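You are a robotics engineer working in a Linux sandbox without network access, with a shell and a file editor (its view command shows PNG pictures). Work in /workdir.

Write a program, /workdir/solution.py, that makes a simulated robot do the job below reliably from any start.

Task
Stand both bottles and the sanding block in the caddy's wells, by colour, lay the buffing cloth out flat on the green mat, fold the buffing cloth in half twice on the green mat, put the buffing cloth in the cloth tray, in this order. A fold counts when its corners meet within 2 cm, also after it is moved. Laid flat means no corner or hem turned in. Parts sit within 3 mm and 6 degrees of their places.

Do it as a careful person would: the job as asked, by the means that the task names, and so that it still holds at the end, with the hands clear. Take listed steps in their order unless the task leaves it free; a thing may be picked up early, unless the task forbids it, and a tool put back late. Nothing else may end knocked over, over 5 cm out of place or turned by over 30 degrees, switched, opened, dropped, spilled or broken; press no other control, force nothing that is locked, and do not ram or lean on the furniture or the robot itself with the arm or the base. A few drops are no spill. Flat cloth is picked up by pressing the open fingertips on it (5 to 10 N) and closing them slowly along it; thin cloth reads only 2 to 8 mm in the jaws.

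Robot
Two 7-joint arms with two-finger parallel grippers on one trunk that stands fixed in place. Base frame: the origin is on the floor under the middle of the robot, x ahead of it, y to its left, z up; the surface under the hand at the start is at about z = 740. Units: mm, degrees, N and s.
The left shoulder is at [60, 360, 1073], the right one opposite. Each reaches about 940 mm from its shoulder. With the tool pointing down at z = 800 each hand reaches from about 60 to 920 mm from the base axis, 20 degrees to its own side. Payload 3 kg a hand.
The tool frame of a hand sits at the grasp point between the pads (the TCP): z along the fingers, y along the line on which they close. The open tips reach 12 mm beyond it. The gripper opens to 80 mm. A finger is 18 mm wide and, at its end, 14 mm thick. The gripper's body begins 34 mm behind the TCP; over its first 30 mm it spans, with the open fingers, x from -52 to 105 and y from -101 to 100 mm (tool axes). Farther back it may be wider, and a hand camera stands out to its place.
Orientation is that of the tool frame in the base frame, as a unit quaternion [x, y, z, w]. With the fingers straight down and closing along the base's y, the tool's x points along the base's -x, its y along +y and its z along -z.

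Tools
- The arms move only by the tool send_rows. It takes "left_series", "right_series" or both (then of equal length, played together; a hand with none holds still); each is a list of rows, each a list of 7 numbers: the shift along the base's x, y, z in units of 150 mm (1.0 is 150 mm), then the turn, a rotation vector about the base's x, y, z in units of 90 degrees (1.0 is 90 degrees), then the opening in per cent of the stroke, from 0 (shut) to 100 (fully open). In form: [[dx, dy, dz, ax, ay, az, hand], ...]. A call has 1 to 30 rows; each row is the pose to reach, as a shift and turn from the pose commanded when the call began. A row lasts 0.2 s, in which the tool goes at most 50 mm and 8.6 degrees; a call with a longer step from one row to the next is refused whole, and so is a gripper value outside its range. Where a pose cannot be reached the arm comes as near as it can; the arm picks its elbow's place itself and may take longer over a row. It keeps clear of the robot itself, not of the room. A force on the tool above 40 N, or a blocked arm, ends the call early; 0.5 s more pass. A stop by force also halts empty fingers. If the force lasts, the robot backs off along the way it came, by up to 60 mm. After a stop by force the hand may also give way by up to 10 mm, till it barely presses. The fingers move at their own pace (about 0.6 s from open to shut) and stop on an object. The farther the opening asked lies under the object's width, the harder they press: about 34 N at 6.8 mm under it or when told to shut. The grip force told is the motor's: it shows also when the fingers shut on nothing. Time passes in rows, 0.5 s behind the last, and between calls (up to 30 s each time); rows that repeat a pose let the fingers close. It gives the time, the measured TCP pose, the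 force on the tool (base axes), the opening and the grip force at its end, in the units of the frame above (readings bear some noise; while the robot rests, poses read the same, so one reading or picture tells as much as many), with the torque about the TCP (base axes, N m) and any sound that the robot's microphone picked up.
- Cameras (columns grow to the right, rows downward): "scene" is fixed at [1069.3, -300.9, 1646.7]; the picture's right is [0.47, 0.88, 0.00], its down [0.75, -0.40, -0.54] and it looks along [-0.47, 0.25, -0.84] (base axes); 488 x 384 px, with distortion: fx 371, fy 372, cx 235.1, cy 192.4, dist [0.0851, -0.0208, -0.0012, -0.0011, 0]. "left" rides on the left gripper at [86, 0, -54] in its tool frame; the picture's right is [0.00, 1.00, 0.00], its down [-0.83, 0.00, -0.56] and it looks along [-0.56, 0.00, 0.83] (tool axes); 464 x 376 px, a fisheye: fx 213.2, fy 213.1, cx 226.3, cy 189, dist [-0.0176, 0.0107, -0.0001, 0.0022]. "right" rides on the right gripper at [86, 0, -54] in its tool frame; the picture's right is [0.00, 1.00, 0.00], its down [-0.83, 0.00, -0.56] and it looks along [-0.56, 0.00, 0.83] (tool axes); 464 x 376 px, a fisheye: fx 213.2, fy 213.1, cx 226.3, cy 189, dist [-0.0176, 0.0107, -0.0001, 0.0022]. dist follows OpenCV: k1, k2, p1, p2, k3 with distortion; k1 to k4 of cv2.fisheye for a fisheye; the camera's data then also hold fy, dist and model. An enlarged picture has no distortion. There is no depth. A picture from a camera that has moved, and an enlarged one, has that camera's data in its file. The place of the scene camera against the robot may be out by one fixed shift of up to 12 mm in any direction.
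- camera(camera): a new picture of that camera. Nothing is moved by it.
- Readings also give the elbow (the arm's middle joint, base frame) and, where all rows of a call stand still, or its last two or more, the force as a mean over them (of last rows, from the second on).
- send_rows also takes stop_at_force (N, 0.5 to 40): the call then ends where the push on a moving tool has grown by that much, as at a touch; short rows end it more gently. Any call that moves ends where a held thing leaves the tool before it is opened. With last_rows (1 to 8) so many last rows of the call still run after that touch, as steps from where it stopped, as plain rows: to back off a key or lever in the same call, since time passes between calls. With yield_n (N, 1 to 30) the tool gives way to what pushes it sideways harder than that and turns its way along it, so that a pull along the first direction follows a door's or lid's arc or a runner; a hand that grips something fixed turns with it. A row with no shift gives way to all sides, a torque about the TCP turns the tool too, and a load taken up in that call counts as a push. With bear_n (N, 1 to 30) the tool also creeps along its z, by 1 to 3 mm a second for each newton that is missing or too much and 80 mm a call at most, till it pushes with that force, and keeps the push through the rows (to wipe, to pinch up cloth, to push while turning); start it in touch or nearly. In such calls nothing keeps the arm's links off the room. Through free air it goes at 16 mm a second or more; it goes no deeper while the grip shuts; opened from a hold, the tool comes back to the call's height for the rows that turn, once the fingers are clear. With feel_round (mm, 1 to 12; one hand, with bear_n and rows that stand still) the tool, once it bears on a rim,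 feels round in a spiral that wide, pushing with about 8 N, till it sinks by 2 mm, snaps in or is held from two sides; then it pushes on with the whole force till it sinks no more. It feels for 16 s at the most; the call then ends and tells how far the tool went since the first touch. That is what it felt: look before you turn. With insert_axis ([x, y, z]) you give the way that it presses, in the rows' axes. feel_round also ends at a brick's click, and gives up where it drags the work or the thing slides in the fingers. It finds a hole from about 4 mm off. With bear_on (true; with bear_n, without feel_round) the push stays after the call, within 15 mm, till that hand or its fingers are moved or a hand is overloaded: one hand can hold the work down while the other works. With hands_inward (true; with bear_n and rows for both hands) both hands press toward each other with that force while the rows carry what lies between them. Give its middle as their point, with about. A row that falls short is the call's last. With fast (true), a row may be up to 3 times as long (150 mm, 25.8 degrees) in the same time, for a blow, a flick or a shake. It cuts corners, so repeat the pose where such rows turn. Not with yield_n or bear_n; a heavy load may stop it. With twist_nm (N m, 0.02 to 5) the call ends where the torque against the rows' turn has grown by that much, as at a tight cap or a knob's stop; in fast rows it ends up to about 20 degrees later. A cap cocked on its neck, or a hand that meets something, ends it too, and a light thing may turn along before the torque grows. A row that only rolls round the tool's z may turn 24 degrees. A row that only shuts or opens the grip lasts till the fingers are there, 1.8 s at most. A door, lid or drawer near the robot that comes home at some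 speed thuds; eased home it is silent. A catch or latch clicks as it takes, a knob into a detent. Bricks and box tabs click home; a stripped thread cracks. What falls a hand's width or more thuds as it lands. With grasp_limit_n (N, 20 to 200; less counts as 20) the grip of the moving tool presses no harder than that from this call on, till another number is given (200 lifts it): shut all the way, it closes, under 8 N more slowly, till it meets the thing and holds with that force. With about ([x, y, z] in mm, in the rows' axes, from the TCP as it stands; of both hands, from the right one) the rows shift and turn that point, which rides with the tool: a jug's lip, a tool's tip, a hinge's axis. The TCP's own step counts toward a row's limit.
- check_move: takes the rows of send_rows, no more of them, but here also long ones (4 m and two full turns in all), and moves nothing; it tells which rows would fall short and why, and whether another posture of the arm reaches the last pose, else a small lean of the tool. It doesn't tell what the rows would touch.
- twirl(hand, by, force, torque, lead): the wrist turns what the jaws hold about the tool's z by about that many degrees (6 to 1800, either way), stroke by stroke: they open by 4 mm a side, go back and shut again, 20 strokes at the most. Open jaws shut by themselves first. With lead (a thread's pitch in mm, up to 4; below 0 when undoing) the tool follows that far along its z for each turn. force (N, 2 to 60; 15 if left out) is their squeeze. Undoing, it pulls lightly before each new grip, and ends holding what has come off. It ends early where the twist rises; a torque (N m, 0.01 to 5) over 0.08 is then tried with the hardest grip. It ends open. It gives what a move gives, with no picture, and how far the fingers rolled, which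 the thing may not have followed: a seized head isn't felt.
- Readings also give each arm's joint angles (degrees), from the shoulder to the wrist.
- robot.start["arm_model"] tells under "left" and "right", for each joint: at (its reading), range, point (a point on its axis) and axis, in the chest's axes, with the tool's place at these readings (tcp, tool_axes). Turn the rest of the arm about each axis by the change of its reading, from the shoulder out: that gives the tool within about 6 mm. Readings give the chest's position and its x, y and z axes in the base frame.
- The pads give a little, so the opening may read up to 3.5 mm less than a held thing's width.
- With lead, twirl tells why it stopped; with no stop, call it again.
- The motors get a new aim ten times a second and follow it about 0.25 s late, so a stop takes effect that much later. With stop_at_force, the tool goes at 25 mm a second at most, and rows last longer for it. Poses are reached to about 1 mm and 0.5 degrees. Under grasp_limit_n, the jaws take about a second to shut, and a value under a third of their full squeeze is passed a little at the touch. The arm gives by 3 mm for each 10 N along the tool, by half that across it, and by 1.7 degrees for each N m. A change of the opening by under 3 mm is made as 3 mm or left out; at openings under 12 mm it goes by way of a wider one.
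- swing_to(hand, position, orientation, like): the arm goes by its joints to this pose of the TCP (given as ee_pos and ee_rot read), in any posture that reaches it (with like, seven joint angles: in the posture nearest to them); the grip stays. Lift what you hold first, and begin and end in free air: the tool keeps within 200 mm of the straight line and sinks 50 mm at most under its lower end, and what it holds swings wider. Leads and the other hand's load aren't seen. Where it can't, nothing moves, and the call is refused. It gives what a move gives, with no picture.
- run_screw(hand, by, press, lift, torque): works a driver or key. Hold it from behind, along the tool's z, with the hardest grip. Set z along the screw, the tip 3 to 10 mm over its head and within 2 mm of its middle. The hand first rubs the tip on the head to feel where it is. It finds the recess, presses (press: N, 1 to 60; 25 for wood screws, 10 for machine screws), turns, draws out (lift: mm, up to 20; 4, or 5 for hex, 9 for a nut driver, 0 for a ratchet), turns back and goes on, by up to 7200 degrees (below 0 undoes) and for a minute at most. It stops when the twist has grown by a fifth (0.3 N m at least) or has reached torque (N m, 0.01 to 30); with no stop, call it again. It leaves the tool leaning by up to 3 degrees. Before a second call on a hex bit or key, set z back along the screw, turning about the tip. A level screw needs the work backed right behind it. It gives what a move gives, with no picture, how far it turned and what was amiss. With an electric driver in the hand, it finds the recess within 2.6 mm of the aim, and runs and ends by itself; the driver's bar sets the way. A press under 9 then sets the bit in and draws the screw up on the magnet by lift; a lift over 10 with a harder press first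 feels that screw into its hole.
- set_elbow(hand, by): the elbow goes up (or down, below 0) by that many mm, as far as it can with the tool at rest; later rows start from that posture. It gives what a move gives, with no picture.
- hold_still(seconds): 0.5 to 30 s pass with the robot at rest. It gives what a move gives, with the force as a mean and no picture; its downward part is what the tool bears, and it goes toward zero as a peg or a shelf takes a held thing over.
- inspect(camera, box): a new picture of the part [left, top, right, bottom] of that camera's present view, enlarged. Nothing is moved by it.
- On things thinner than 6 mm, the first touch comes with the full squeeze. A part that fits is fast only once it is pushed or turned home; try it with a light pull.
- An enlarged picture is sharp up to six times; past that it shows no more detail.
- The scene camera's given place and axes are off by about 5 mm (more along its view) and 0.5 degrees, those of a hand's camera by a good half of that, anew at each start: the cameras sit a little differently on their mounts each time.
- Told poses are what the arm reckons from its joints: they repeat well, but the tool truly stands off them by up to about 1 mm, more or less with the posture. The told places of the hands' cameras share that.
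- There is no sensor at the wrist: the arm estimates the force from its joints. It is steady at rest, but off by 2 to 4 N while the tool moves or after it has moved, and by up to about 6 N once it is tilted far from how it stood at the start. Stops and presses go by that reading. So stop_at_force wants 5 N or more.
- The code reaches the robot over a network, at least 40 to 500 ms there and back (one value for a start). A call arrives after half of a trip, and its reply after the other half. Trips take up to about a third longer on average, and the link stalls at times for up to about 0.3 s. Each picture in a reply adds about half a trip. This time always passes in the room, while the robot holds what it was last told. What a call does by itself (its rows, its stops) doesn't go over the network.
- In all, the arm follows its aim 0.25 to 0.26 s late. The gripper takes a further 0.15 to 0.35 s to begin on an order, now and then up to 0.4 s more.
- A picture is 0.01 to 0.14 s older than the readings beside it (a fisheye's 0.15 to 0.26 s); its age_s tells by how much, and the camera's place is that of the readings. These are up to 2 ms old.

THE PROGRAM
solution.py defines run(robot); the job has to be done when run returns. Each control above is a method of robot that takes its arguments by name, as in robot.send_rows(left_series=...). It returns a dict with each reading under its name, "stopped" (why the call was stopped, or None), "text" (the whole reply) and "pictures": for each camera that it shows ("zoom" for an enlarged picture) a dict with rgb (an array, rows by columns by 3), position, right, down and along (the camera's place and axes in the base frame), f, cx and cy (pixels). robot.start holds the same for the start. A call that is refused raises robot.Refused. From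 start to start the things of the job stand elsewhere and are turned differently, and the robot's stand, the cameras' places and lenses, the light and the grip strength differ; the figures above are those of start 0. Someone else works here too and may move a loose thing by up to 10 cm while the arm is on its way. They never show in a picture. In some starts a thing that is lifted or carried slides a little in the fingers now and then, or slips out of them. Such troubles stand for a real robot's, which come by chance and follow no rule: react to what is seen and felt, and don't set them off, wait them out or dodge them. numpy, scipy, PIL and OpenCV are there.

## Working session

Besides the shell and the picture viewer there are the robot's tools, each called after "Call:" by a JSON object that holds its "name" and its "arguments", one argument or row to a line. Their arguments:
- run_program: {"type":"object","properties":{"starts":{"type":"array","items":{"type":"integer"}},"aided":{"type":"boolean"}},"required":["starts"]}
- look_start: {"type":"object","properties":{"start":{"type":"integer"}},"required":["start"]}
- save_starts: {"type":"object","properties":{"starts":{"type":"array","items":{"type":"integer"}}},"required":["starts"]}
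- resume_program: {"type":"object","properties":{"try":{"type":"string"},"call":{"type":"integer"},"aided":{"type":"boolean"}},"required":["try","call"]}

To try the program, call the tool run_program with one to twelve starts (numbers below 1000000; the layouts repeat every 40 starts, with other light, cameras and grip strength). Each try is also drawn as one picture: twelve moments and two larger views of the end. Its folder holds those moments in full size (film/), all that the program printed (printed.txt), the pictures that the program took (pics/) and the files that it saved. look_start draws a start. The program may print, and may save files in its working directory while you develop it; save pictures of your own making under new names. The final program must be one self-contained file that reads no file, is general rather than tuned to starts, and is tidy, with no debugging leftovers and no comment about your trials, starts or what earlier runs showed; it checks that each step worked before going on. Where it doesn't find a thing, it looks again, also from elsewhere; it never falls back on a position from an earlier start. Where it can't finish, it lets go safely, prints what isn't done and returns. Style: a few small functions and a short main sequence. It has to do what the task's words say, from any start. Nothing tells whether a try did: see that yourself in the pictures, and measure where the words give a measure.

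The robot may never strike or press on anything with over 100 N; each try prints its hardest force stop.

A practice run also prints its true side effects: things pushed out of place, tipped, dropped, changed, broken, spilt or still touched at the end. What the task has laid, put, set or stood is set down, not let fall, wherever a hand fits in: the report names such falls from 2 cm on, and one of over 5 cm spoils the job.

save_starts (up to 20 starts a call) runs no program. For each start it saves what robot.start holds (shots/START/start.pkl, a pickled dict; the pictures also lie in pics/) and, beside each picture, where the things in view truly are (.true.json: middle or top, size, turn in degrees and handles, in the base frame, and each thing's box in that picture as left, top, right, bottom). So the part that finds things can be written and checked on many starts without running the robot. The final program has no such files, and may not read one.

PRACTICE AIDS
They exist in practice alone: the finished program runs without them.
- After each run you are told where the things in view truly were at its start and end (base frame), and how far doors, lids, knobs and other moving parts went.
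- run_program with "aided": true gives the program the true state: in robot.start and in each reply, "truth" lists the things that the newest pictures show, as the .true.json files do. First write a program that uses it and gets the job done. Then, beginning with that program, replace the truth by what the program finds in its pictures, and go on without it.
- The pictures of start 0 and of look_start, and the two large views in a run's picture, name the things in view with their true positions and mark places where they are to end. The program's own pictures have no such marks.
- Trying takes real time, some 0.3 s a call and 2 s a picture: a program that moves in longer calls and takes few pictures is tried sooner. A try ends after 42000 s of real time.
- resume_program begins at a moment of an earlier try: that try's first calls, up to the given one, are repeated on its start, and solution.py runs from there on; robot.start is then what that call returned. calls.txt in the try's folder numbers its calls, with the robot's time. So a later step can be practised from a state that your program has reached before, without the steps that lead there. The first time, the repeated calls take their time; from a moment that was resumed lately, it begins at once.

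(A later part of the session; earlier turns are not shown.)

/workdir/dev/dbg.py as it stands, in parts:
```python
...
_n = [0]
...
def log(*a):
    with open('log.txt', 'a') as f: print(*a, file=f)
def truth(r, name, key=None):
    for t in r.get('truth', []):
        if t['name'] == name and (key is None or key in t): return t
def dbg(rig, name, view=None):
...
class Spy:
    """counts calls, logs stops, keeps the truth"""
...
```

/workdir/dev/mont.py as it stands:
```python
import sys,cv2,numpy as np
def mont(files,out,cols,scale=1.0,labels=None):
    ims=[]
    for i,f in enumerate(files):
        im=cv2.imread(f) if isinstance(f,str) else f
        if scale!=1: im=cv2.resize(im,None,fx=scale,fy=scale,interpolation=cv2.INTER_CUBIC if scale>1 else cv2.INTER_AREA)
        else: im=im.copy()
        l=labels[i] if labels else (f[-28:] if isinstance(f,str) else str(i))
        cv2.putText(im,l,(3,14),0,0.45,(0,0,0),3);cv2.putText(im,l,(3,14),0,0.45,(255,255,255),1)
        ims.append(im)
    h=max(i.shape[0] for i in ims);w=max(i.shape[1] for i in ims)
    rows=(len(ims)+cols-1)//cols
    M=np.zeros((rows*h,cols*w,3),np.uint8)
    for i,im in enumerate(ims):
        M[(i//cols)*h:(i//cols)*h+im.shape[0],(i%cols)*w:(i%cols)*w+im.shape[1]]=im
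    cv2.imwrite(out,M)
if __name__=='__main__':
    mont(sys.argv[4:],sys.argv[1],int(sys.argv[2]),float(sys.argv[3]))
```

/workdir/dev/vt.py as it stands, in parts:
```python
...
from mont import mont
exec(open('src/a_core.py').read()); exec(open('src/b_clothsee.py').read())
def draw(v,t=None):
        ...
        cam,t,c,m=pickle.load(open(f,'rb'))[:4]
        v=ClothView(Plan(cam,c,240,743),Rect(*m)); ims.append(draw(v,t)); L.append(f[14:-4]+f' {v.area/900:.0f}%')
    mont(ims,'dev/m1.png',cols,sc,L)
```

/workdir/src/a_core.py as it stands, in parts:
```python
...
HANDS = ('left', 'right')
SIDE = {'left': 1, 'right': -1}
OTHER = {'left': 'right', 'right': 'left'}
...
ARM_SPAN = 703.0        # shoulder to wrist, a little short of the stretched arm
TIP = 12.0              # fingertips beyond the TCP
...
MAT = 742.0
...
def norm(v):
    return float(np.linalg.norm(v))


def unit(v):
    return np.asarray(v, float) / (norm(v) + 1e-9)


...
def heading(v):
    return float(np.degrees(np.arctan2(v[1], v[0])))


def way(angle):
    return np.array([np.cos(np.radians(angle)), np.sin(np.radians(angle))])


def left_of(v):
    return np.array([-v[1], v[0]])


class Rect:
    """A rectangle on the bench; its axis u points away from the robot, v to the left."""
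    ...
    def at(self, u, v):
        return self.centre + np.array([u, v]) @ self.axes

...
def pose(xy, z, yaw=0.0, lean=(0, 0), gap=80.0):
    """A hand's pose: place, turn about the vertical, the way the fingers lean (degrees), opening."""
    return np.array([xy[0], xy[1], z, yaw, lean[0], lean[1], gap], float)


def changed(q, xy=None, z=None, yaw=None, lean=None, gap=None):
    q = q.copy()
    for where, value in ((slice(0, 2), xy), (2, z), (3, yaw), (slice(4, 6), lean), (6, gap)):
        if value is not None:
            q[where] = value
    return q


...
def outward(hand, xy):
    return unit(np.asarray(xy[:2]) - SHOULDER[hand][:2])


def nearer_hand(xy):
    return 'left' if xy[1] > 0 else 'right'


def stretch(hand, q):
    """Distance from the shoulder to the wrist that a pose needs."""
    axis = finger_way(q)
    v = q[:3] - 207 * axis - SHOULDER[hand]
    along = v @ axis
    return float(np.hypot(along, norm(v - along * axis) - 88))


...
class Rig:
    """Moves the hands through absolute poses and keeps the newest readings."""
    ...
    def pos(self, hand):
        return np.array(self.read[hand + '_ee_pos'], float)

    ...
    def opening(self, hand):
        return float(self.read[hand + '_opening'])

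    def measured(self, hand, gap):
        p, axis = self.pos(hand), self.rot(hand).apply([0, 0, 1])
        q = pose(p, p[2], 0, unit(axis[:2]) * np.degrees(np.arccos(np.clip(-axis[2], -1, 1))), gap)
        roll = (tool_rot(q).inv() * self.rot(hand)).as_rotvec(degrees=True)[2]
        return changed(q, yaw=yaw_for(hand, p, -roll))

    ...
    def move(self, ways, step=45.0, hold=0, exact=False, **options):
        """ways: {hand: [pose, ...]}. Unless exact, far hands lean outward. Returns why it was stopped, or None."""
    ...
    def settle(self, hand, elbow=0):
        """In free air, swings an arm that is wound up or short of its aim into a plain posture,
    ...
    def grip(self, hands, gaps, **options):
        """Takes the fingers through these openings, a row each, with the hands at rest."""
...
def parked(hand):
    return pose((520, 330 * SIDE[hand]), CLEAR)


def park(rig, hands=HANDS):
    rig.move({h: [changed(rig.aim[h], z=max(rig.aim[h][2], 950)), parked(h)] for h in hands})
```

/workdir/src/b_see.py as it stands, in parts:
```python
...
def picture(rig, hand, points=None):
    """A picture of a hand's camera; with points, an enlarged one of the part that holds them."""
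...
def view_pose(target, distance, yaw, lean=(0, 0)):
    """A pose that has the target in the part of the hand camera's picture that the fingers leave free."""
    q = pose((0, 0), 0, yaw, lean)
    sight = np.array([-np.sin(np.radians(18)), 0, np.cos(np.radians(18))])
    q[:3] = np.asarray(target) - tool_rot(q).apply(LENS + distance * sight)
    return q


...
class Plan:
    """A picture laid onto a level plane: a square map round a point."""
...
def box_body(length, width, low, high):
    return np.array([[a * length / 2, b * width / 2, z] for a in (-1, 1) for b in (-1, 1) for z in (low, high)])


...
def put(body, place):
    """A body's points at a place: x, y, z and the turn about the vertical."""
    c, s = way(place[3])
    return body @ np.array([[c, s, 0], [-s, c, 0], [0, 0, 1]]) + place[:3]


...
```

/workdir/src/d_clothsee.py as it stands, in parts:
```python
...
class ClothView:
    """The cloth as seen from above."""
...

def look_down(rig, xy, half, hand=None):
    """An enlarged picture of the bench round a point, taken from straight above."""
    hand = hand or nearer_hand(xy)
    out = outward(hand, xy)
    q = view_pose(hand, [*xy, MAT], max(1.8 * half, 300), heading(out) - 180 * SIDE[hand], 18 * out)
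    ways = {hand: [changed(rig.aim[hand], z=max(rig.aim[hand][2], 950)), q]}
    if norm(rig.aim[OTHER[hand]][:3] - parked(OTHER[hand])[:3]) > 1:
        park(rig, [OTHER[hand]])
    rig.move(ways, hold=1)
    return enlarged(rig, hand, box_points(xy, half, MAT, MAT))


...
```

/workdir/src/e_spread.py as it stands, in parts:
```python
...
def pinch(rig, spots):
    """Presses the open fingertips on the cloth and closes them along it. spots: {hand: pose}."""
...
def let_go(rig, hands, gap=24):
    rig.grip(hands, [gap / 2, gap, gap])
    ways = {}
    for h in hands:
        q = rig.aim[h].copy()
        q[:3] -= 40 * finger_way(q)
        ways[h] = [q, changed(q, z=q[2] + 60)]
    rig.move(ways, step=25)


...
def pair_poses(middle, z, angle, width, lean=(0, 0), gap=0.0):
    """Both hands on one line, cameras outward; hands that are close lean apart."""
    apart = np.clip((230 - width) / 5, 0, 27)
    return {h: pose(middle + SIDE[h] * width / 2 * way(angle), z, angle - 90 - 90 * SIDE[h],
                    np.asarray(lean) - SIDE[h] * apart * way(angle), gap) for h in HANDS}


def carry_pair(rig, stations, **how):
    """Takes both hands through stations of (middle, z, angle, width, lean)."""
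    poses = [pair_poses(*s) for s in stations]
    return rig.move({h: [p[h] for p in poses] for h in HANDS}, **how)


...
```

```bash
cd /workdir && grep -v "seated?\|^p[0-9]\|^close\|^caddy" runs/017_start54/log.txt | cut -c1-200 | head -50
```

```text
  call 4 heard: thud
settle right [33.0, 4.6, -13.2, 95.3, 1.1, 80.4, -0.8] -> [54.0, 5.4, -35.5, 95.3, 3.2, 80.4, -2.3] 1.5 None
calibrated [ 738.6 -112.1  740.   351.6] 0.87 [ 1.93 -1.77 -6.31 -0.17  0.21  0.04]
   sanding block [ 718.  -304.6  740.    68.9] 0.96 False
   sealant bottle [ 720.2 -236.8  740.     3.3] 0.88 True
order [('sanding block', 6)]
hover sanding block [-0.7  1.5  0.   2.5] 0.99 [ 718. -305.  777.   69.   -4.  -11.   52.]
grip 29.9 44.3 [ 717.1 -302.5  777.3]
carried [51, 55, 55, 55, 55, 55, 55, 55, 53, 49, 49, 49, 49, 49] 29.9
seat [0.3 0.1 0.3] [-3.1, -0.3, 4.9]
   sealant bottle [ 720.1 -236.7  740.     3. ] 0.87 True
stand up 411 [ 745. -235.  757.  183.  -10.   -1.   56.] [ 775. -287.  799.  146.   66.  -45.   56.]
   sealant bottle [ 720.1 -237.1  740.     3.1] 0.86 True
stand up 412 [ 745. -236.  757.  183.  -10.   -1.   56.] [ 775. -288.  799.  146.   66.  -45.   56.]
   sealant bottle [ 720.1 -237.1  740.     3.3] 0.86 True
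stand up 404 [ 745. -236.  757.  183.  -10.   -1.   56.] [ 775. -288.  799.  146.   66.  -45.   56.]
   sealant bottle [ 720.1 -236.9  740.     3.3] 0.86 True
stand up 403 [ 745. -236.  757.  183.  -10.   -1.   56.] [ 775. -287.  799.  146.   66.  -45.   56.]
   sealant bottle [ 720.  -236.9  740.     3.1] 0.87 True
stand up 401 [ 744. -236.  757.  183.  -10.   -1.   56.] [ 774. -288.  799.  146.   66.  -45.   56.]
   sealant bottle [ 720.1 -236.7  740.     2.9] 0.88 True
stand up 418 [ 745. -235.  757.  183.  -10.   -1.   56.] [ 775. -287.  799.  146.   66.  -45.   56.]
   sealant bottle [ 720. -237.  740.    3.] 0.87 True
stand up 409 [ 744. -236.  757.  183.  -10.   -1.   56.] [ 774. -288.  799.  146.   66.  -45.   56.]
   sealant bottle [ 720.2 -236.9  740.     3. ] 0.87 True
stand up 407 [ 745. -236.  757.  183.  -10.   -1.   56.] [ 775. -288.  799.  146.   66.  -45.   56.]
   sealant bottle [ 719.9 -236.8  740.     3.5] 0.87 True
stand up 385 [ 744. -235.  757.  183.  -10.   -1.   56.] [ 774. -287.  799.  146.   66.  -45.   56.]
   sealant bottle [ 720.  -236.9  740.     3.5] 0.87 True
stand up 381 [ 744. -235.  757.  184.  -10.   -1.   56.] [ 774. -287.  799.  146.   66.  -45.   56.]
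   sealant bottle [ 719.9 -236.7  740.     3.2] 0.88 True
stand up 391 [ 744. -235.  757.  183.  -10.   -1.   56.] [ 774. -287.  799.  146.   66.  -45.   56.]
   sealant bottle [ 720.  -236.9  740.     3.3] 0.87 True
stand up 399 [ 744. -235.  757.  183.  -10.   -1.   56.] [ 774. -287.  799.  146.   66.  -45.   56.]
   sealant bottle [ 720.  -237.2  740.     3. ] 0.88 True
stand up 411 [ 744. -236.  757.  183.  -10.   -1.   56.] [ 774. -288.  799.  146.   66.  -45.   56.]
   sealant bottle [ 720.  -237.   740.     3.4] 0.87 True
stand up 393 [ 744. -236.  757.  183.  -10.   -1.   56.] [ 774. -288.  799.  146.   66.  -45.   56.]
   sealant bottle [ 720.3 -236.6  740.     3.1] 0.88 True
stand up 418 [ 745. -235.  757.  183.  -10.   -1.   56.] [ 775. -287.  799.  146.   66.  -45.   56.]
```

```bash
cd /workdir && python3 - <<'EOF'
p='src/d_clothsee.py'; s=open(p).read()
a=s.index("def look_down")
s=s[:a]+'''def look_down(rig, xy, half, turn=0):
    """An enlarged picture of the bench round a point, taken from above."""
    hand = nearer_hand(xy)
    out = outward(hand, xy)
    for lean in range(-12, 40, 4):
        q = view_pose([*xy, MAT], max(1.9 * half, 320), heading(out) - SIDE[hand] * turn, (lean + turn / 5) * out)
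        if stretch(hand, q) < ARM_SPAN:
            break
    if norm(rig.aim[OTHER[hand]][:3] - parked(OTHER[hand])[:3]) > 1:
        park(rig, [OTHER[hand]])
    rig.move({hand: [changed(rig.aim[hand], z=max(rig.aim[hand][2], 950)), q]}, hold=1)
    rig.settle(hand)
    return picture(rig, hand, put(box_body(2 * half, 2 * half, 0, 0), [*xy, MAT, q[3]]))


def see_cloth(rig, mat, xy=None, half=235):
    xy = mat.centre if xy is None else xy
    return ClothView(Plan(look_down(rig, xy, half), xy, half + 40, MAT + 1), mat)
'''
open(p,'w').write(s)
p='src/a_core.py'; s=open(p).read()
s=s.replace('''parked(h)] for h in hands})
''','''parked(h)] for h in hands})
    for hand in hands:
        rig.settle(hand)
''')
open(p,'w').write(s)
p='dev/vt.py'; s=open(p).read()
s=s.replace("exec(open('src/a_core.py').read()); exec(open('src/b_clothsee.py').read())","for _f in 'a_core b_see d_clothsee'.split(): exec(open(f'src/{_f}.py').read())")
s=s.replace("Plan(cam,c,240,743)","Plan(cam,c,int(os.environ.get('HALF',240)),743,int(os.environ.get('HALF',240))/240)")
open(p,'w').write(s)
EOF
cat >> dev/dbg.py <<'EOF'
def snap(rig, hand, name, half=60):
    _n[0] += 1; n = f'd{_n[0]:02d}_{name}'
    cam = picture(rig, hand, put(box_body(2*half, 2*half, -half, half/2), [*rig.pos(hand), rig.aim[hand][3]]) if half else None)
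    cv2.imwrite(n + '.png', cam['rgb'][::-1, ::-1, ::-1]); t = truth(rig.robot.last, 'buffing cloth')
    log(n, 'call', rig.robot.calls, [rig.opening(h) for h in HANDS], [rig.pos(h).round().tolist() for h in HANDS], t and np.array(t['own_corners']).astype(int).tolist())
def corners(rig):
    return np.array(rig.robot.T['buffing cloth']['own_corners'])
EOF
cat > dev/f1.py <<'EOF'


def run(robot):
    robot=Spy(robot); rig=Rig(robot); robot.rig=rig
    m=truth(robot.start,'green mat'); mat=Rect(m['top'],m['yaw'],m['size']); rig.mat_dbg=(mat.centre,mat.angle,mat.size)
    park(rig)
    v=see_cloth(rig,mat); dbg(rig,'top',v)
    print(robot.T['buffing cloth'], m, [c.tip.round() for c in v.corners], robot.calls)
EOF
cat > dev/b.sh <<'EOF'
#!/bin/bash
cd /workdir; cat src/a_core.py src/b_see.py src/c1_partsee.py src/c2_parts.py src/d_clothsee.py src/e_spread.py $(ls src/f_fold.py 2>/dev/null) dev/dbg.py "$@" > solution.py; python3 -c "import solution"
EOF
chmod +x dev/b.sh; dev/b.sh dev/f1.py
```

```text
(no output)
```

Call:
{"name": "resume_program", "arguments": {
  "try": "006_start0",
  "call": 59,
  "aided": true
}}

```text
start 0: the program ran to its end; ended at 211 s after 8 calls; force stops 0; side effects: none; picture: runs/018_start0/film.png
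truly, at the start (base frame, mm): polish bottle middle [852.0, -316.0, 790.0], turned -155.0 degrees; sealant bottle middle [525.0, -319.0, 786.0], turned 58.0 degrees; sanding block middle [676.0, -437.0, 763.0], turned -91.0 degrees; buffing cloth middle [568.0, 45.0, 763.0], its own corners [[608.0, -19.0, 743.0], [663.0, 52.0, 767.0], [519.0, 28.0, 743.0], [504.0, -41.0, 753.0]], 22% lying open; green mat top [609.0, -15.0, 742.0], turned 90.0 degrees; cloth tray top [691.0, 353.0, 744.0], turned 73.0 degrees; polishing caddy middle [680.0, -285.0, 754.0], turned -180.0 degrees; red plug middle [583.0, -530.0, 746.0], turned 90.0 degrees; right lamp cluster middle [485.0, -601.0, 804.0], turned 90.0 degrees; red plug middle [583.0, -580.0, 746.0], turned 90.0 degrees; red test lead middle [702.0, -555.0, 742.0]; cloth tray middle [691.0, 353.0, 752.0], turned 73.0 degrees; blue plug middle [583.0, -630.0, 746.0], turned 90.0 degrees; blue plug middle [583.0, -680.0, 746.0], turned 90.0 degrees
truly, at the end (base frame, mm): polish bottle middle [852.0, -316.0, 790.0], turned -155.0 degrees; sealant bottle middle [525.0, -319.0, 786.0], turned 58.0 degrees; sanding block middle [676.0, -437.0, 763.0], turned -91.0 degrees; buffing cloth middle [574.0, -20.0, 744.0], its own corners [[727.0, 117.0, 751.0], [709.0, -161.0, 752.0], [425.0, -161.0, 750.0], [440.0, 130.0, 755.0]], 97% lying open; green mat top [609.0, -15.0, 742.0], turned 90.0 degrees; cloth tray top [691.0, 353.0, 744.0], turned 73.0 degrees
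{'name': 'buffing cloth', 'centre': [574.0, -20.0, 744.0], 'corners': [[727.0, 117.0, 751.0], [440.0, 130.0, 755.0], [425.0, -161.0, 750.0], [709.0, -161.0, 752.0]], 'top_z': 757.0, 'own_corners': [[727.0, 117.0, 751.0], [709.0, -161.0, 752.0], [425.0, -161.0, 750.0], [440.0, 130.0, 755.0]], 'lies_open': 0.97} {'name': 'green mat', 'top': [609.0, -15.0, 742.0], 'size': [390.0, 370.0], 'yaw': 90.0} [array([ 712., -162.]), array([732., 124.]), array([435., 139.]), array([ 421., -162.])] 8
```

```bash
cd /workdir && cat runs/018_start0/log.txt | cut -c1-250; tail -3 runs/018_start0/calls.txt; rm -f dev/m1.png; SC=1.2 COLS=1 python3 dev/vt.py runs/018_start0
```

```text
settle left [88.9, -51.7, -58.3, 117.0, -41.8, 94.9, 39.5] -> [-25.6, -20.2, 25.0, 120.3, 8.6, 78.4, -3.9] 4.0 None
settle right [103.6, 46.2, -122.5, 117.7, 37.5, 91.1, -28.3] -> [5.3, -17.9, -1.4, 120.3, -0.3, 77.7, 3.9] 4.7 None
d01_top t 210.2 call 8 [79.6, 79.8] [[727, 117, 751], [709, -161, 752], [425, -161, 750], [440, 130, 755]] 0.97
65 207.4 s swing_to
66 210.2 s send_rows
67 210.4 s inspect
```

View /workdir/dev/m1.png

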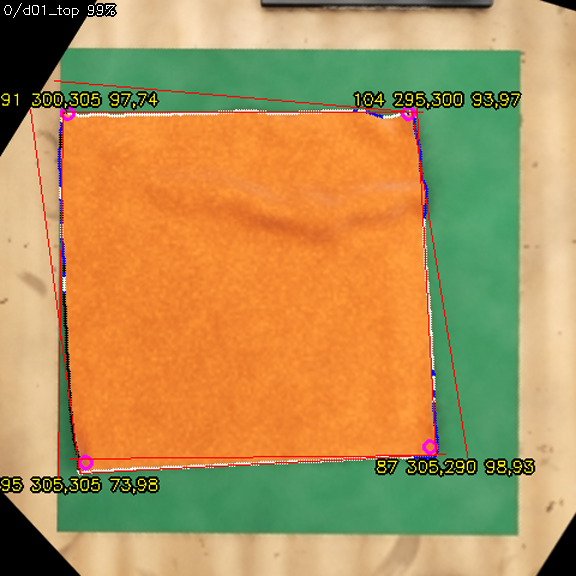

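```bash
cd /workdir && cat > dev/f2.py <<'EOF'


def run(robot):
    robot=Spy(robot); rig=Rig(robot); robot.rig=rig
    m=truth(robot.start,'green mat'); mat=Rect(m['top'],m['yaw'],m['size']); rig.mat_dbg=(mat.centre,mat.angle,mat.size)
    FR,FL,NL,NR=np.array([[712,-162],[732,124],[435,137],[421,-162.]])
    park(rig)
    a,b=NL+END*unit(NR-NL),NR+END*unit(NL-NR)
    angle=heading(a-b); inward=-left_of(way(angle)); mid=(a+b)/2+BITE*inward; w=norm(a-b)
    pinch(rig,pair_poses(mid,MAT,angle,w,gap=PINCH_GAP))
    snap(rig,'left','pinched')
    angle2=heading(FL-FR); goal=(FL+FR)/2+12*left_of(way(angle2))
    def st(t):
        s=(1-np.cos(np.pi*t))/2
        return (mid+(goal-mid)*s, MAT+14+10*t+105*np.sin(np.pi*t), angle+(angle2-angle)*s, w-4*min(1,4*t))
    carry_pair(rig,[st(t) for t in np.linspace(0,.5,8)[1:]],step=30)
    snap(rig,'left','top'); dbg(rig,'top')
    carry_pair(rig,[st(t) for t in np.linspace(.5,1,8)[1:]],step=30)
    snap(rig,'left','end'); snap(rig,'right','end'); dbg(rig,'end')
    rig.grip(HANDS,[12,24,24]); snap(rig,'left','open')
    let_go(rig,HANDS)
    v=see_cloth(rig,mat); dbg(rig,'top',v)
    print('real',round(time.time()-_T0))
EOF
dev/b.sh dev/f2.py
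```

```text
(no output)
```

Call:
{"name": "resume_program", "arguments": {
  "try": "018_start0",
  "call": 67,
  "aided": true
}}

```text
start 0: the program ran to its end; ended at 252 s after 25 calls; force stops 0; side effects: none; picture: runs/019_start0/film.png
truly, at the start (base frame, mm): polish bottle middle [852.0, -316.0, 790.0], turned -155.0 degrees; sealant bottle middle [525.0, -319.0, 786.0], turned 58.0 degrees; sanding block middle [676.0, -437.0, 763.0], turned -91.0 degrees; buffing cloth middle [568.0, 45.0, 763.0], its own corners [[608.0, -19.0, 743.0], [663.0, 52.0, 767.0], [519.0, 28.0, 743.0], [504.0, -41.0, 753.0]], 22% lying open; green mat top [609.0, -15.0, 742.0], turned 90.0 degrees; cloth tray top [691.0, 353.0, 744.0], turned 73.0 degrees; polishing caddy middle [680.0, -285.0, 754.0], turned -180.0 degrees; red plug middle [583.0, -530.0, 746.0], turned 90.0 degrees; right lamp cluster middle [485.0, -601.0, 804.0], turned 90.0 degrees; red plug middle [583.0, -580.0, 746.0], turned 90.0 degrees; red test lead middle [702.0, -555.0, 742.0]; cloth tray middle [691.0, 353.0, 752.0], turned 73.0 degrees; blue plug middle [583.0, -630.0, 746.0], turned 90.0 degrees; blue plug middle [583.0, -680.0, 746.0], turned 90.0 degrees
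truly, at the end (base frame, mm): polish bottle middle [852.0, -316.0, 790.0], turned -155.0 degrees; sealant bottle middle [525.0, -319.0, 786.0], turned 58.0 degrees; sanding block middle [676.0, -437.0, 763.0], turned -91.0 degrees; buffing cloth middle [658.0, -19.0, 746.0], its own corners [[706.0, 125.0, 743.0], [691.0, -168.0, 745.0], [679.0, -164.0, 753.0], [699.0, 126.0, 753.0]], 46% lying open; green mat top [609.0, -15.0, 742.0], turned 90.0 degrees; cloth tray top [691.0, 353.0, 744.0], turned 73.0 degrees
real 77
```

```bash
cd /workdir && cat runs/019_start0/log.txt | cut -c1-250; tail -1 runs/019_start0/calls.txt; rm -f dev/m1.png; SC=0.8 COLS=4 python3 dev/vt.py runs/019_start0
```

```text
settle left [-25.5, -20.2, 25.0, 120.3, 8.6, 78.4, -3.4] -> [3.5, -18.1, 0.3, 120.5, -0.1, 77.6, 3.8] 1.7 None
pinch [('left', 2.9, array([454., 121., 756.])), ('right', 2.7, array([ 444., -146.,  756.]))]
d01_pinched call 11 [2.9, 2.7] [[454.0, 121.0, 756.0], [444.0, -146.0, 756.0]] [[706, 126, 747], [693, -167, 751], [443, -155, 759], [453, 127, 757]]
d02_top call 13 [2.9, 2.7] [[586.0, 116.0, 865.0], [568.0, -148.0, 863.0]] [[706, 125, 747], [688, -167, 751], [567, -157, 866], [586, 122, 865]]
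d03_top t 233.4 call 14 [2.9, 2.7] [[706, 125, 747], [688, -167, 751], [567, -157, 866], [586, 122, 865]] 0.52
d04_end call 16 [2.9, 2.7] [[719.0, 114.0, 766.0], [701.0, -150.0, 766.0]] [[706, 125, 743], [691, -168, 745], [700, -158, 770], [719, 120, 767]]
d05_end call 17 [2.9, 2.7] [[719.0, 114.0, 766.0], [701.0, -150.0, 766.0]] [[706, 125, 743], [691, -168, 745], [700, -158, 770], [719, 120, 767]]
d06_end t 236.9 call 18 [2.9, 2.7] [[706, 125, 743], [691, -168, 745], [700, -158, 770], [719, 120, 767]] 0.45
d07_open call 20 [23.8, 23.8] [[719.0, 113.0, 766.0], [701.0, -149.0, 766.0]] [[706, 125, 743], [691, -168, 745], [692, -157, 776], [710, 121, 768]]
d08_top t 251.3 call 25 [79.8, 79.6] [[706, 125, 743], [691, -168, 745], [679, -164, 753], [699, 126, 753]] 0.46
92 251.4 s inspect
```

View /workdir/dev/m1.png

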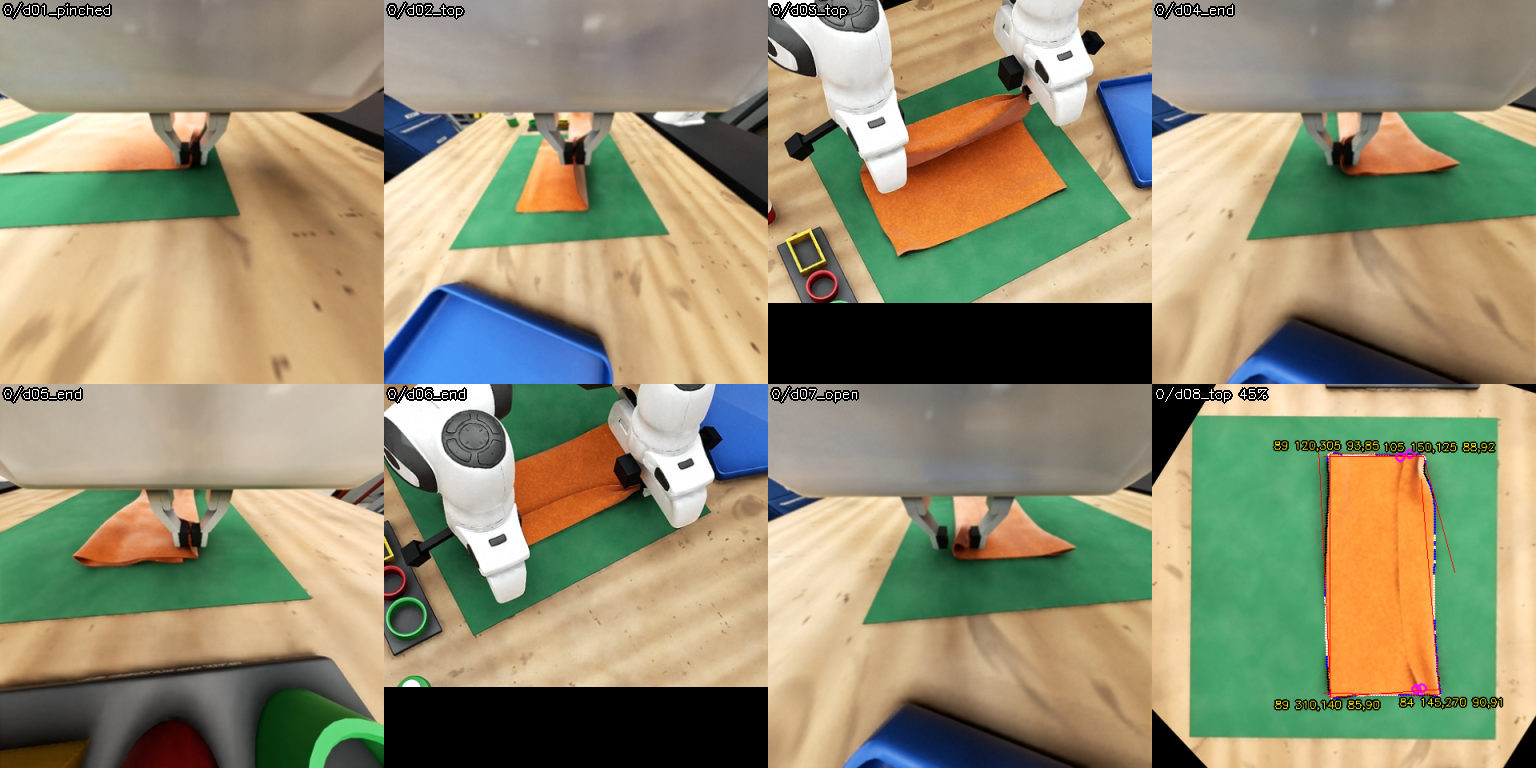

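```bash
cd /workdir && cat > dev/f3.py <<'EOF'


def pinch2(rig, spots):
    """spots: {hand: (pose, inward)}"""
    rig.move({h: [changed(q, z=MAT + 90)] for h, (q, _) in spots.items()})
    rig.move({h: [changed(q, z=MAT + TIP + 5)] for h, (q, _) in spots.items()}, step=25)
    for h, (q, _) in spots.items():
        rig.grip([h], [q[6]] * 3, bear_n=7)
    series = {h + '_series': [[*(t * q[6] / 2 * w / 150).tolist(), 0, 0, 0, 0, float(q[6] * (1 - t) / .8)] for t in np.linspace(0, 1, 7)[1:]] for h, (q, w) in spots.items()}
    rig.read = rig.robot.send_rows(**series)
    rig.grip(spots, [0, 0])
    for h in spots:
        rig.aim[h] = rig.measured(h, 0)
    log('pinch', [(h, rig.opening(h), rig.pos(h).round(), rig.read[h+'_ft_force']) for h in spots])

def run(robot):
    robot=Spy(robot); rig=Rig(robot); robot.rig=rig
    m=truth(robot.start,'green mat'); mat=Rect(m['top'],m['yaw'],m['size']); rig.mat_dbg=(mat.centre,mat.angle,mat.size)
    park(rig)
    for Ls in ((13,18),(23,30)):
        C=corners(rig)[:,:2]; C=C+(C-C.mean(0))*0.03; FL,FR,NR,NL=C
        a,b=NL+END*unit(NR-NL),NR+END*unit(NL-NR)
        angle=heading(a-b); inward=-left_of(way(angle))
        sp={}
        for h,p,L in zip(HANDS,(a,b),Ls):
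            g=L+10
            sp[h]=(pose(p+(L-g/2)*inward,MAT,angle-90-90*SIDE[h],gap=g),inward)
        pinch2(rig,sp)
        for h in HANDS: snap(rig,h,'pinched',24)
        q0={h:rig.aim[h].copy() for h in HANDS}
        rig.move({h:[changed(q,xy=q[:2]+35*inward,z=q[2]+60)] for h,q in q0.items()},step=20)
        for h in HANDS: snap(rig,h,'lifted',24)
        dbg(rig,'lifted')
        rig.move({h:[changed(q,xy=q[:2]-5*inward,z=q[2]+8)] for h,q in q0.items()},step=20)
        let_go(rig,HANDS,40)
        snap(rig,'left','after',0)
    print('real',round(time.time()-_T0))
EOF
dev/b.sh dev/f3.py
```

```text
(no output)
```

Call:
{"name": "resume_program", "arguments": {
  "try": "018_start0",
  "call": 67,
  "aided": true
}}

```text
start 0: the program ran to its end; ended at 252 s after 37 calls; force stops 2, the hardest at 57 N; side effects: none; picture: runs/020_start0/film.png
truly, at the start (base frame, mm): polish bottle middle [852.0, -316.0, 790.0], turned -155.0 degrees; sealant bottle middle [525.0, -319.0, 786.0], turned 58.0 degrees; sanding block middle [676.0, -437.0, 763.0], turned -91.0 degrees; buffing cloth middle [568.0, 45.0, 763.0], its own corners [[608.0, -19.0, 743.0], [663.0, 52.0, 767.0], [519.0, 28.0, 743.0], [504.0, -41.0, 753.0]], 22% lying open; green mat top [609.0, -15.0, 742.0], turned 90.0 degrees; cloth tray top [691.0, 353.0, 744.0], turned 73.0 degrees; polishing caddy middle [680.0, -285.0, 754.0], turned -180.0 degrees; red plug middle [583.0, -530.0, 746.0], turned 90.0 degrees; right lamp cluster middle [485.0, -601.0, 804.0], turned 90.0 degrees; red plug middle [583.0, -580.0, 746.0], turned 90.0 degrees; red test lead middle [702.0, -555.0, 742.0]; cloth tray middle [691.0, 353.0, 752.0], turned 73.0 degrees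; blue plug middle [583.0, -630.0, 746.0], turned 90.0 degrees; blue plug middle [583.0, -680.0, 746.0], turned 90.0 degrees
truly, at the end (base frame, mm): polish bottle middle [852.0, -316.0, 790.0], turned -155.0 degrees; sealant bottle middle [525.0, -319.0, 786.0], turned 58.0 degrees; sanding block middle [676.0, -437.0, 763.0], turned -91.0 degrees; buffing cloth middle [560.0, -18.0, 744.0], its own corners [[711.0, 123.0, 750.0], [694.0, -168.0, 751.0], [415.0, -156.0, 755.0], [420.0, 128.0, 754.0]], 98% lying open; green mat top [609.0, -15.0, 742.0], turned 90.0 degrees; cloth tray top [691.0, 353.0, 744.0], turned 73.0 degrees; polishing caddy middle [680.0, -285.0, 754.0], turned -180.0 degrees; cloth tray middle [691.0, 353.0, 752.0], turned 73.0 degrees; red plug middle [583.0, -530.0, 746.0], turned 90.0 degrees
real 60
```

```bash
cd /workdir && cat runs/020_start0/log.txt | cut -c1-250;  rm -f dev/m1.png; SC=0.6 COLS=6 python3 dev/vt.py runs/020_start0
```

```text
settle left [-25.6, -20.1, 24.9, 120.2, 8.6, 78.4, -3.4] -> [3.5, -18.0, 0.1, 120.4, 0.0, 77.6, 3.5] 1.7 None
  STOP call 10 stopped in row 3 (right hand): the force on the tool passed its limit at 57 N (the readings are from after the
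pinch [('left', 1.7, array([440., 118., 756.]), [0.5, -1.9, 0.3]), ('right', 1.7, array([ 428., -150.,  756.]), [1.7, 1.0, 1.2])]
d01_pinched call 12 [1.7, 1.7] [[440.0, 118.0, 756.0], [428.0, -150.0, 756.0]] [[721, 121, 750], [705, -165, 751], [428, -156, 756], [440, 130, 756]]
d02_pinched call 13 [1.7, 1.7] [[440.0, 118.0, 756.0], [428.0, -150.0, 756.0]] [[721, 121, 750], [705, -165, 751], [428, -156, 756], [440, 130, 756]]
d03_lifted call 15 [1.7, 1.7] [[474.0, 116.0, 816.0], [463.0, -151.0, 816.0]] [[722, 121, 750], [705, -165, 751], [463, -157, 816], [475, 127, 816]]
d04_lifted call 16 [1.7, 1.7] [[474.0, 116.0, 816.0], [463.0, -151.0, 816.0]] [[722, 121, 750], [705, -165, 751], [463, -157, 815], [475, 127, 816]]
d05_lifted t 229.0 call 17 [1.7, 1.7] [[722, 121, 750], [705, -165, 751], [463, -157, 815], [475, 127, 816]] 0.84
d06_after call 21 [39.7, 39.7] [[434.0, 118.0, 864.0], [423.0, -150.0, 864.0]] [[717, 121, 750], [700, -166, 752], [418, -157, 755], [425, 128, 754]]
  STOP call 26 stopped in row 5 (right hand): the force on the tool passed its limit at 53 N (the readings are from after the
pinch [('left', 1.7, array([435., 116., 756.]), [-0.6, -1.1, 0.7]), ('right', 2.1, array([ 435., -146.,  757.]), [1.6, -0.4, 0.3])]
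d07_pinched call 28 [1.7, 2.1] [[435.0, 116.0, 756.0], [435.0, -146.0, 757.0]] [[716, 121, 750], [699, -167, 752], [435, -153, 756], [435, 128, 757]]
d08_pinched call 29 [1.7, 2.1] [[435.0, 116.0, 756.0], [435.0, -146.0, 757.0]] [[716, 121, 750], [699, -167, 752], [435, -153, 756], [435, 128, 757]]
d09_lifted call 31 [1.7, 1.9] [[470.0, 115.0, 816.0], [470.0, -147.0, 816.0]] [[716, 121, 750], [699, -167, 752], [469, -154, 815], [470, 127, 816]]
d10_lifted call 32 [1.7, 1.9] [[470.0, 115.0, 816.0], [470.0, -147.0, 816.0]] [[716, 121, 750], [699, -167, 752], [469, -154, 815], [470, 127, 816]]
d11_lifted t 245.8 call 33 [1.7, 1.9] [[716, 121, 750], [699, -167, 752], [469, -154, 815], [470, 127, 816]] 0.86
d12_after call 37 [39.7, 39.9] [[430.0, 116.0, 865.0], [430.0, -147.0, 864.0]] [[711, 123, 750], [694, -168, 751], [415, -156, 755], [420, 128, 754]]
```

View /workdir/dev/m1.png

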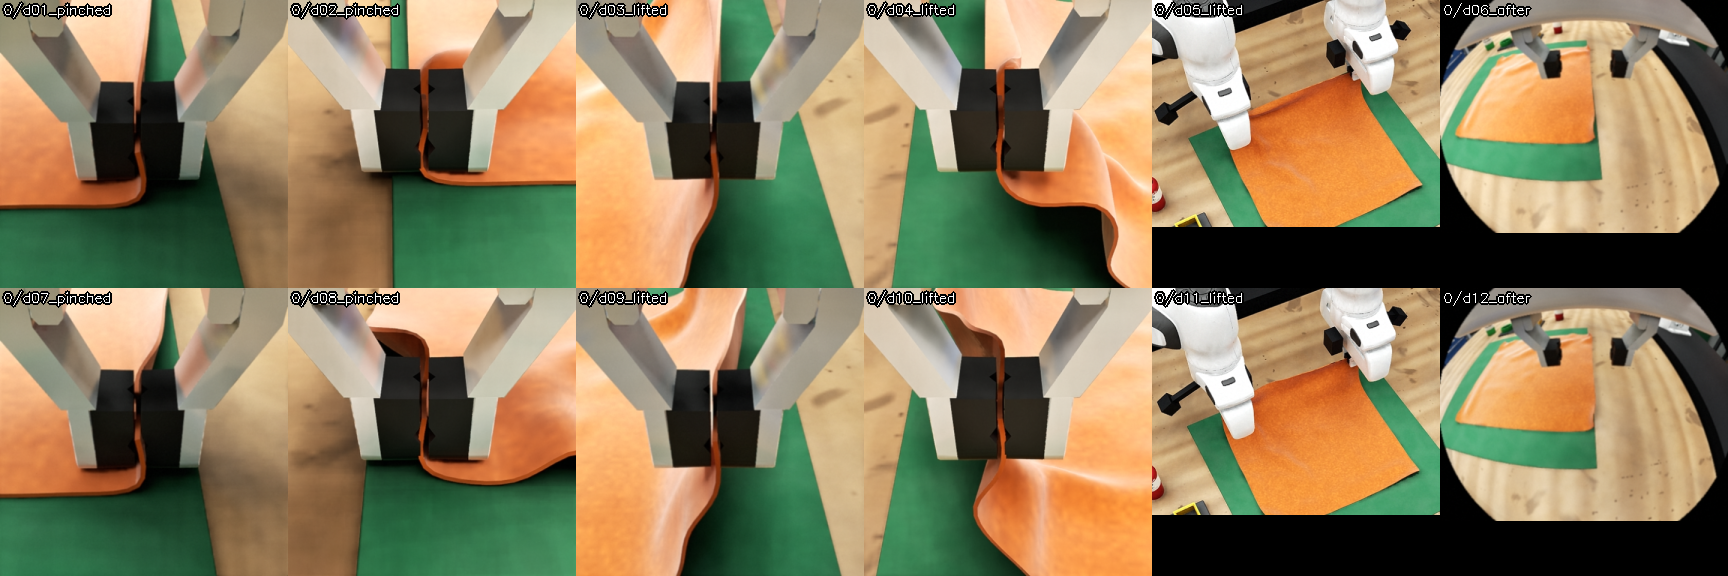

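```bash
cd /workdir && sed -i 's/r\[.stopped.\]\[:110\]/r["stopped"][:230]/' dev/dbg.py && cat > dev/f4.py <<'EOF'


def pinch2(rig, spots):
    rig.move({h: [changed(q, z=950), changed(q, z=MAT + 90)] for h, q in spots.items()})
    rig.move({h: [changed(q, z=MAT + TIP + 7)] for h, q in spots.items()}, step=25)
    for h, q in spots.items():
        rig.grip([h], [q[6]] * 3, bear_n=7)
    rig.grip(spots, [*np.linspace(q[6], 0, 7)[1:], 0])
    rig.grip(spots, [0])
    for h in spots:
        rig.aim[h] = rig.measured(h, 0)
    log('pinch', [(h, rig.opening(h), rig.pos(h).round(), rig.read[h+'_ft_force']) for h in spots])

def run(robot):
    robot=Spy(robot); rig=Rig(robot); robot.rig=rig
    m=truth(robot.start,'green mat'); mat=Rect(m['top'],m['yaw'],m['size']); rig.mat_dbg=(mat.centre,mat.angle,mat.size)
    park(rig)
    C=corners(rig)[:,:2]; C=C+(C-C.mean(0))*0.03; FL,FR,NR,NL=C
    a,b=NL+12*unit(NR-NL),NR+12*unit(NL-NR)
    angle=heading(a-b); inward=-left_of(way(angle)); mid=(a+b)/2+4*inward; w=norm(a-b)
    pinch2(rig,pair_poses(mid,MAT,angle,w,gap=30))
    for h in HANDS: snap(rig,h,'pinched',24)
    FL,FR,NR,NL=corners(rig)[:,:2]
    angle2=heading(FL-FR); goal=(FL+FR)/2+8*left_of(way(angle2))
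    def st(s):
        return (mid+(goal-mid)*s, MAT+14+8*s+112*(1-abs(2*s-1)**1.4), angle+(angle2-angle)*s, w)
    carry_pair(rig,[st(t) for t in np.linspace(0,.5,8)[1:]],step=30)
    snap(rig,'left','top'); dbg(rig,'top')
    carry_pair(rig,[st(t) for t in np.linspace(.5,1,10)[1:]],step=30)
    snap(rig,'left','end',40); snap(rig,'right','end',40); dbg(rig,'end')
    rig.grip(HANDS,[12,24,36]); snap(rig,'left','open',30)
    let_go(rig,HANDS,36)
    v=see_cloth(rig,mat); dbg(rig,'top',v)
    print('real',round(time.time()-_T0))
EOF
sed -i 's/rig.grip(hands, \[gap \/ 2, gap, gap\])/rig.grip(hands, [gap, gap])/' src/e_spread.py
dev/b.sh dev/f4.py
```

```text
(no output)
```

Call:
{"name": "resume_program", "arguments": {
  "try": "018_start0",
  "call": 67,
  "aided": true
}}

```text
start 0: the program ran to its end; ended at 248 s after 27 calls; force stops 0; side effects: none; picture: runs/021_start0/film.png
truly, at the start (base frame, mm): polish bottle middle [852.0, -316.0, 790.0], turned -155.0 degrees; sealant bottle middle [525.0, -319.0, 786.0], turned 58.0 degrees; sanding block middle [676.0, -437.0, 763.0], turned -91.0 degrees; buffing cloth middle [568.0, 45.0, 763.0], its own corners [[608.0, -19.0, 743.0], [663.0, 52.0, 767.0], [519.0, 28.0, 743.0], [504.0, -41.0, 753.0]], 22% lying open; green mat top [609.0, -15.0, 742.0], turned 90.0 degrees; cloth tray top [691.0, 353.0, 744.0], turned 73.0 degrees; polishing caddy middle [680.0, -285.0, 754.0], turned -180.0 degrees; red plug middle [583.0, -530.0, 746.0], turned 90.0 degrees; right lamp cluster middle [485.0, -601.0, 804.0], turned 90.0 degrees; red plug middle [583.0, -580.0, 746.0], turned 90.0 degrees; red test lead middle [702.0, -555.0, 742.0]; cloth tray middle [691.0, 353.0, 752.0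], turned 73.0 degrees; blue plug middle [583.0, -630.0, 746.0], turned 90.0 degrees; blue plug middle [583.0, -680.0, 746.0], turned 90.0 degrees
truly, at the end (base frame, mm): polish bottle middle [852.0, -316.0, 790.0], turned -155.0 degrees; sealant bottle middle [525.0, -319.0, 786.0], turned 58.0 degrees; sanding block middle [676.0, -437.0, 763.0], turned -91.0 degrees; buffing cloth middle [648.0, -21.0, 745.0], its own corners [[725.0, 119.0, 743.0], [705.0, -168.0, 747.0], [709.0, -170.0, 748.0], [725.0, 122.0, 746.0]], 50% lying open; green mat top [609.0, -15.0, 742.0], turned 90.0 degrees; cloth tray top [691.0, 353.0, 744.0], turned 73.0 degrees
real 59
```

```bash
cd /workdir && cat runs/021_start0/log.txt | cut -c1-250; tail -1 runs/021_start0/calls.txt; rm -f dev/m1.png; SC=0.65 COLS=5 python3 dev/vt.py runs/021_start0
```

```text
settle left [-25.5, -20.2, 25.0, 120.2, 8.6, 78.4, -3.4] -> [3.3, -18.2, 0.4, 120.6, 0.1, 77.5, 3.5] 2.4 None
pinch [('left', 1.9, array([441., 122., 756.]), [3.8, 0.0, 5.8]), ('right', 1.9, array([ 426., -154.,  756.]), [3.2, 0.2, 4.1])]
d01_pinched call 12 [1.9, 1.9] [[441.0, 122.0, 756.0], [426.0, -154.0, 756.0]] [[723, 119, 750], [703, -167, 751], [426, -160, 756], [442, 131, 756]]
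d02_pinched call 13 [1.9, 1.9] [[441.0, 122.0, 756.0], [426.0, -154.0, 756.0]] [[723, 119, 750], [703, -167, 751], [426, -160, 756], [442, 131, 756]]
d03_top call 15 [1.9, 1.7] [[575.0, 119.0, 870.0], [559.0, -157.0, 870.0]] [[723, 119, 749], [703, -167, 751], [559, -163, 870], [576, 128, 870]]
d04_top t 233.0 call 16 [1.9, 1.7] [[723, 119, 749], [703, -167, 751], [559, -163, 870], [576, 128, 870]] 0.59
d05_end call 18 [1.9, 1.7] [[714.0, 114.0, 764.0], [696.0, -161.0, 764.0]] [[725, 119, 746], [704, -168, 749], [695, -167, 764], [715, 124, 763]]
d06_end call 19 [1.9, 1.7] [[714.0, 114.0, 764.0], [696.0, -161.0, 764.0]] [[725, 119, 746], [704, -168, 749], [695, -167, 764], [715, 124, 763]]
d07_end t 235.9 call 20 [1.9, 1.7] [[725, 119, 746], [704, -168, 749], [695, -167, 764], [715, 124, 763]] 0.5
d08_open call 22 [35.9, 35.7] [[714.0, 115.0, 763.0], [695.0, -161.0, 764.0]] [[725, 119, 743], [705, -168, 747], [709, -170, 749], [725, 122, 746]]
d09_top t 248.2 call 27 [80.0, 79.6] [[725, 119, 743], [705, -168, 747], [709, -170, 748], [725, 122, 746]] 0.5
94 248.4 s inspect
```

View /workdir/dev/m1.png

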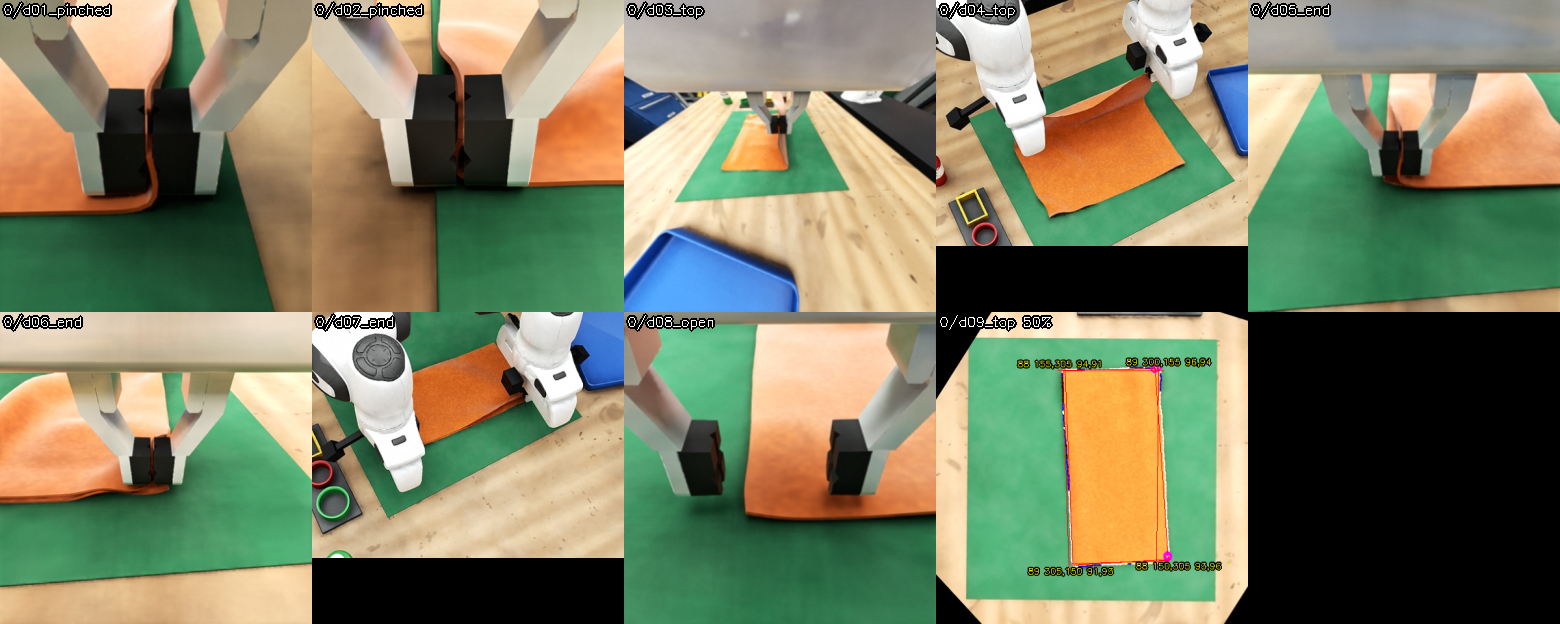

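```bash
cd /workdir && sed -n '1,13p' dev/f4.py > dev/p2.py && cat > dev/f5.py <<'EOF'

def run(robot):
    robot=Spy(robot); rig=Rig(robot); robot.rig=rig
    m=truth(robot.start,'green mat'); mat=Rect(m['top'],m['yaw'],m['size']); rig.mat_dbg=(mat.centre,mat.angle,mat.size)
    t=robot.T['cloth tray_top']; tray=Rect(t['top'],t['yaw'],t['size']); print(t, robot.T.get('cloth tray'))
    v=see_cloth(rig,mat)
    P=np.array([c.tip for c in v.corners if c.angle<115]); P=P[np.argsort(P[:,1])]
    src,dst=P[2:],P[:2]; src=src[np.argsort(src[:,0])]; dst=dst[np.argsort(dst[:,0])]
    h='left'; park(rig)
    inward=-left_of(unit(src[1]-src[0])); p=src.mean(0)+4*inward
    yaw=heading(src[1]-src[0]); yaw2=heading(dst[1]-dst[0])
    pinch2(rig,{h:pose(p,MAT,yaw,gap=30)})
    snap(rig,h,'pinched',24)
    goal=dst.mean(0)+14*left_of(way(yaw2))
    def st(s): return pose(p+(goal-p)*s, MAT+14+10*s+112*(1-abs(2*s-1)**1.4), yaw+(yaw2-yaw)*s, gap=0)
    rig.move({h:[st(t) for t in np.linspace(0,.5,8)[1:]]},step=30)
    dbg(rig,'top')
    rig.move({h:[st(t) for t in np.linspace(.5,1,10)[1:]]},step=30)
    snap(rig,h,'end',60)
    let_go(rig,[h],36)
    v=see_cloth(rig,mat); dbg(rig,'top',v)
    P=np.array([c.tip for c in v.corners if c.angle<115]); P=P[np.argsort(P[:,1])]
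    src=P[-2:]; src=src[np.argsort(src[:,0])]
    park(rig)
    inward=-left_of(unit(src[1]-src[0])); p=src.mean(0)+4*inward; yaw=heading(src[1]-src[0])
    pinch2(rig,{h:pose(p,MAT,yaw,gap=36)})
    snap(rig,h,'pinched',30)
    rig.move({h:[pose(p+50*inward,MAT+130,yaw,gap=0),pose(p+60*inward,MAT+210,yaw,gap=0)]},step=25); snap(rig,h,'hang',0); dbg(rig,'hang')
    rig.move({h:[pose(tray.at(0,-65),MAT+210,tray.angle,gap=0)]},step=25,hold=5)
    rig.move({h:[pose(tray.at(0,-65),MAT+155,tray.angle,gap=0)]+[pose(tray.at(0,-65+140*np.sin(a)),MAT+22+130*np.cos(a),tray.angle,gap=0) for a in np.linspace(0.2,np.pi/2,9)]},step=25)
    snap(rig,h,'end',60)
    let_go(rig,[h],26)
    v=see_cloth(rig,mat,tray.centre); dbg(rig,'top',v)
    print('real',round(time.time()-_T0))
EOF
dev/b.sh dev/p2.py dev/f5.py
```

```text
(no output)
```

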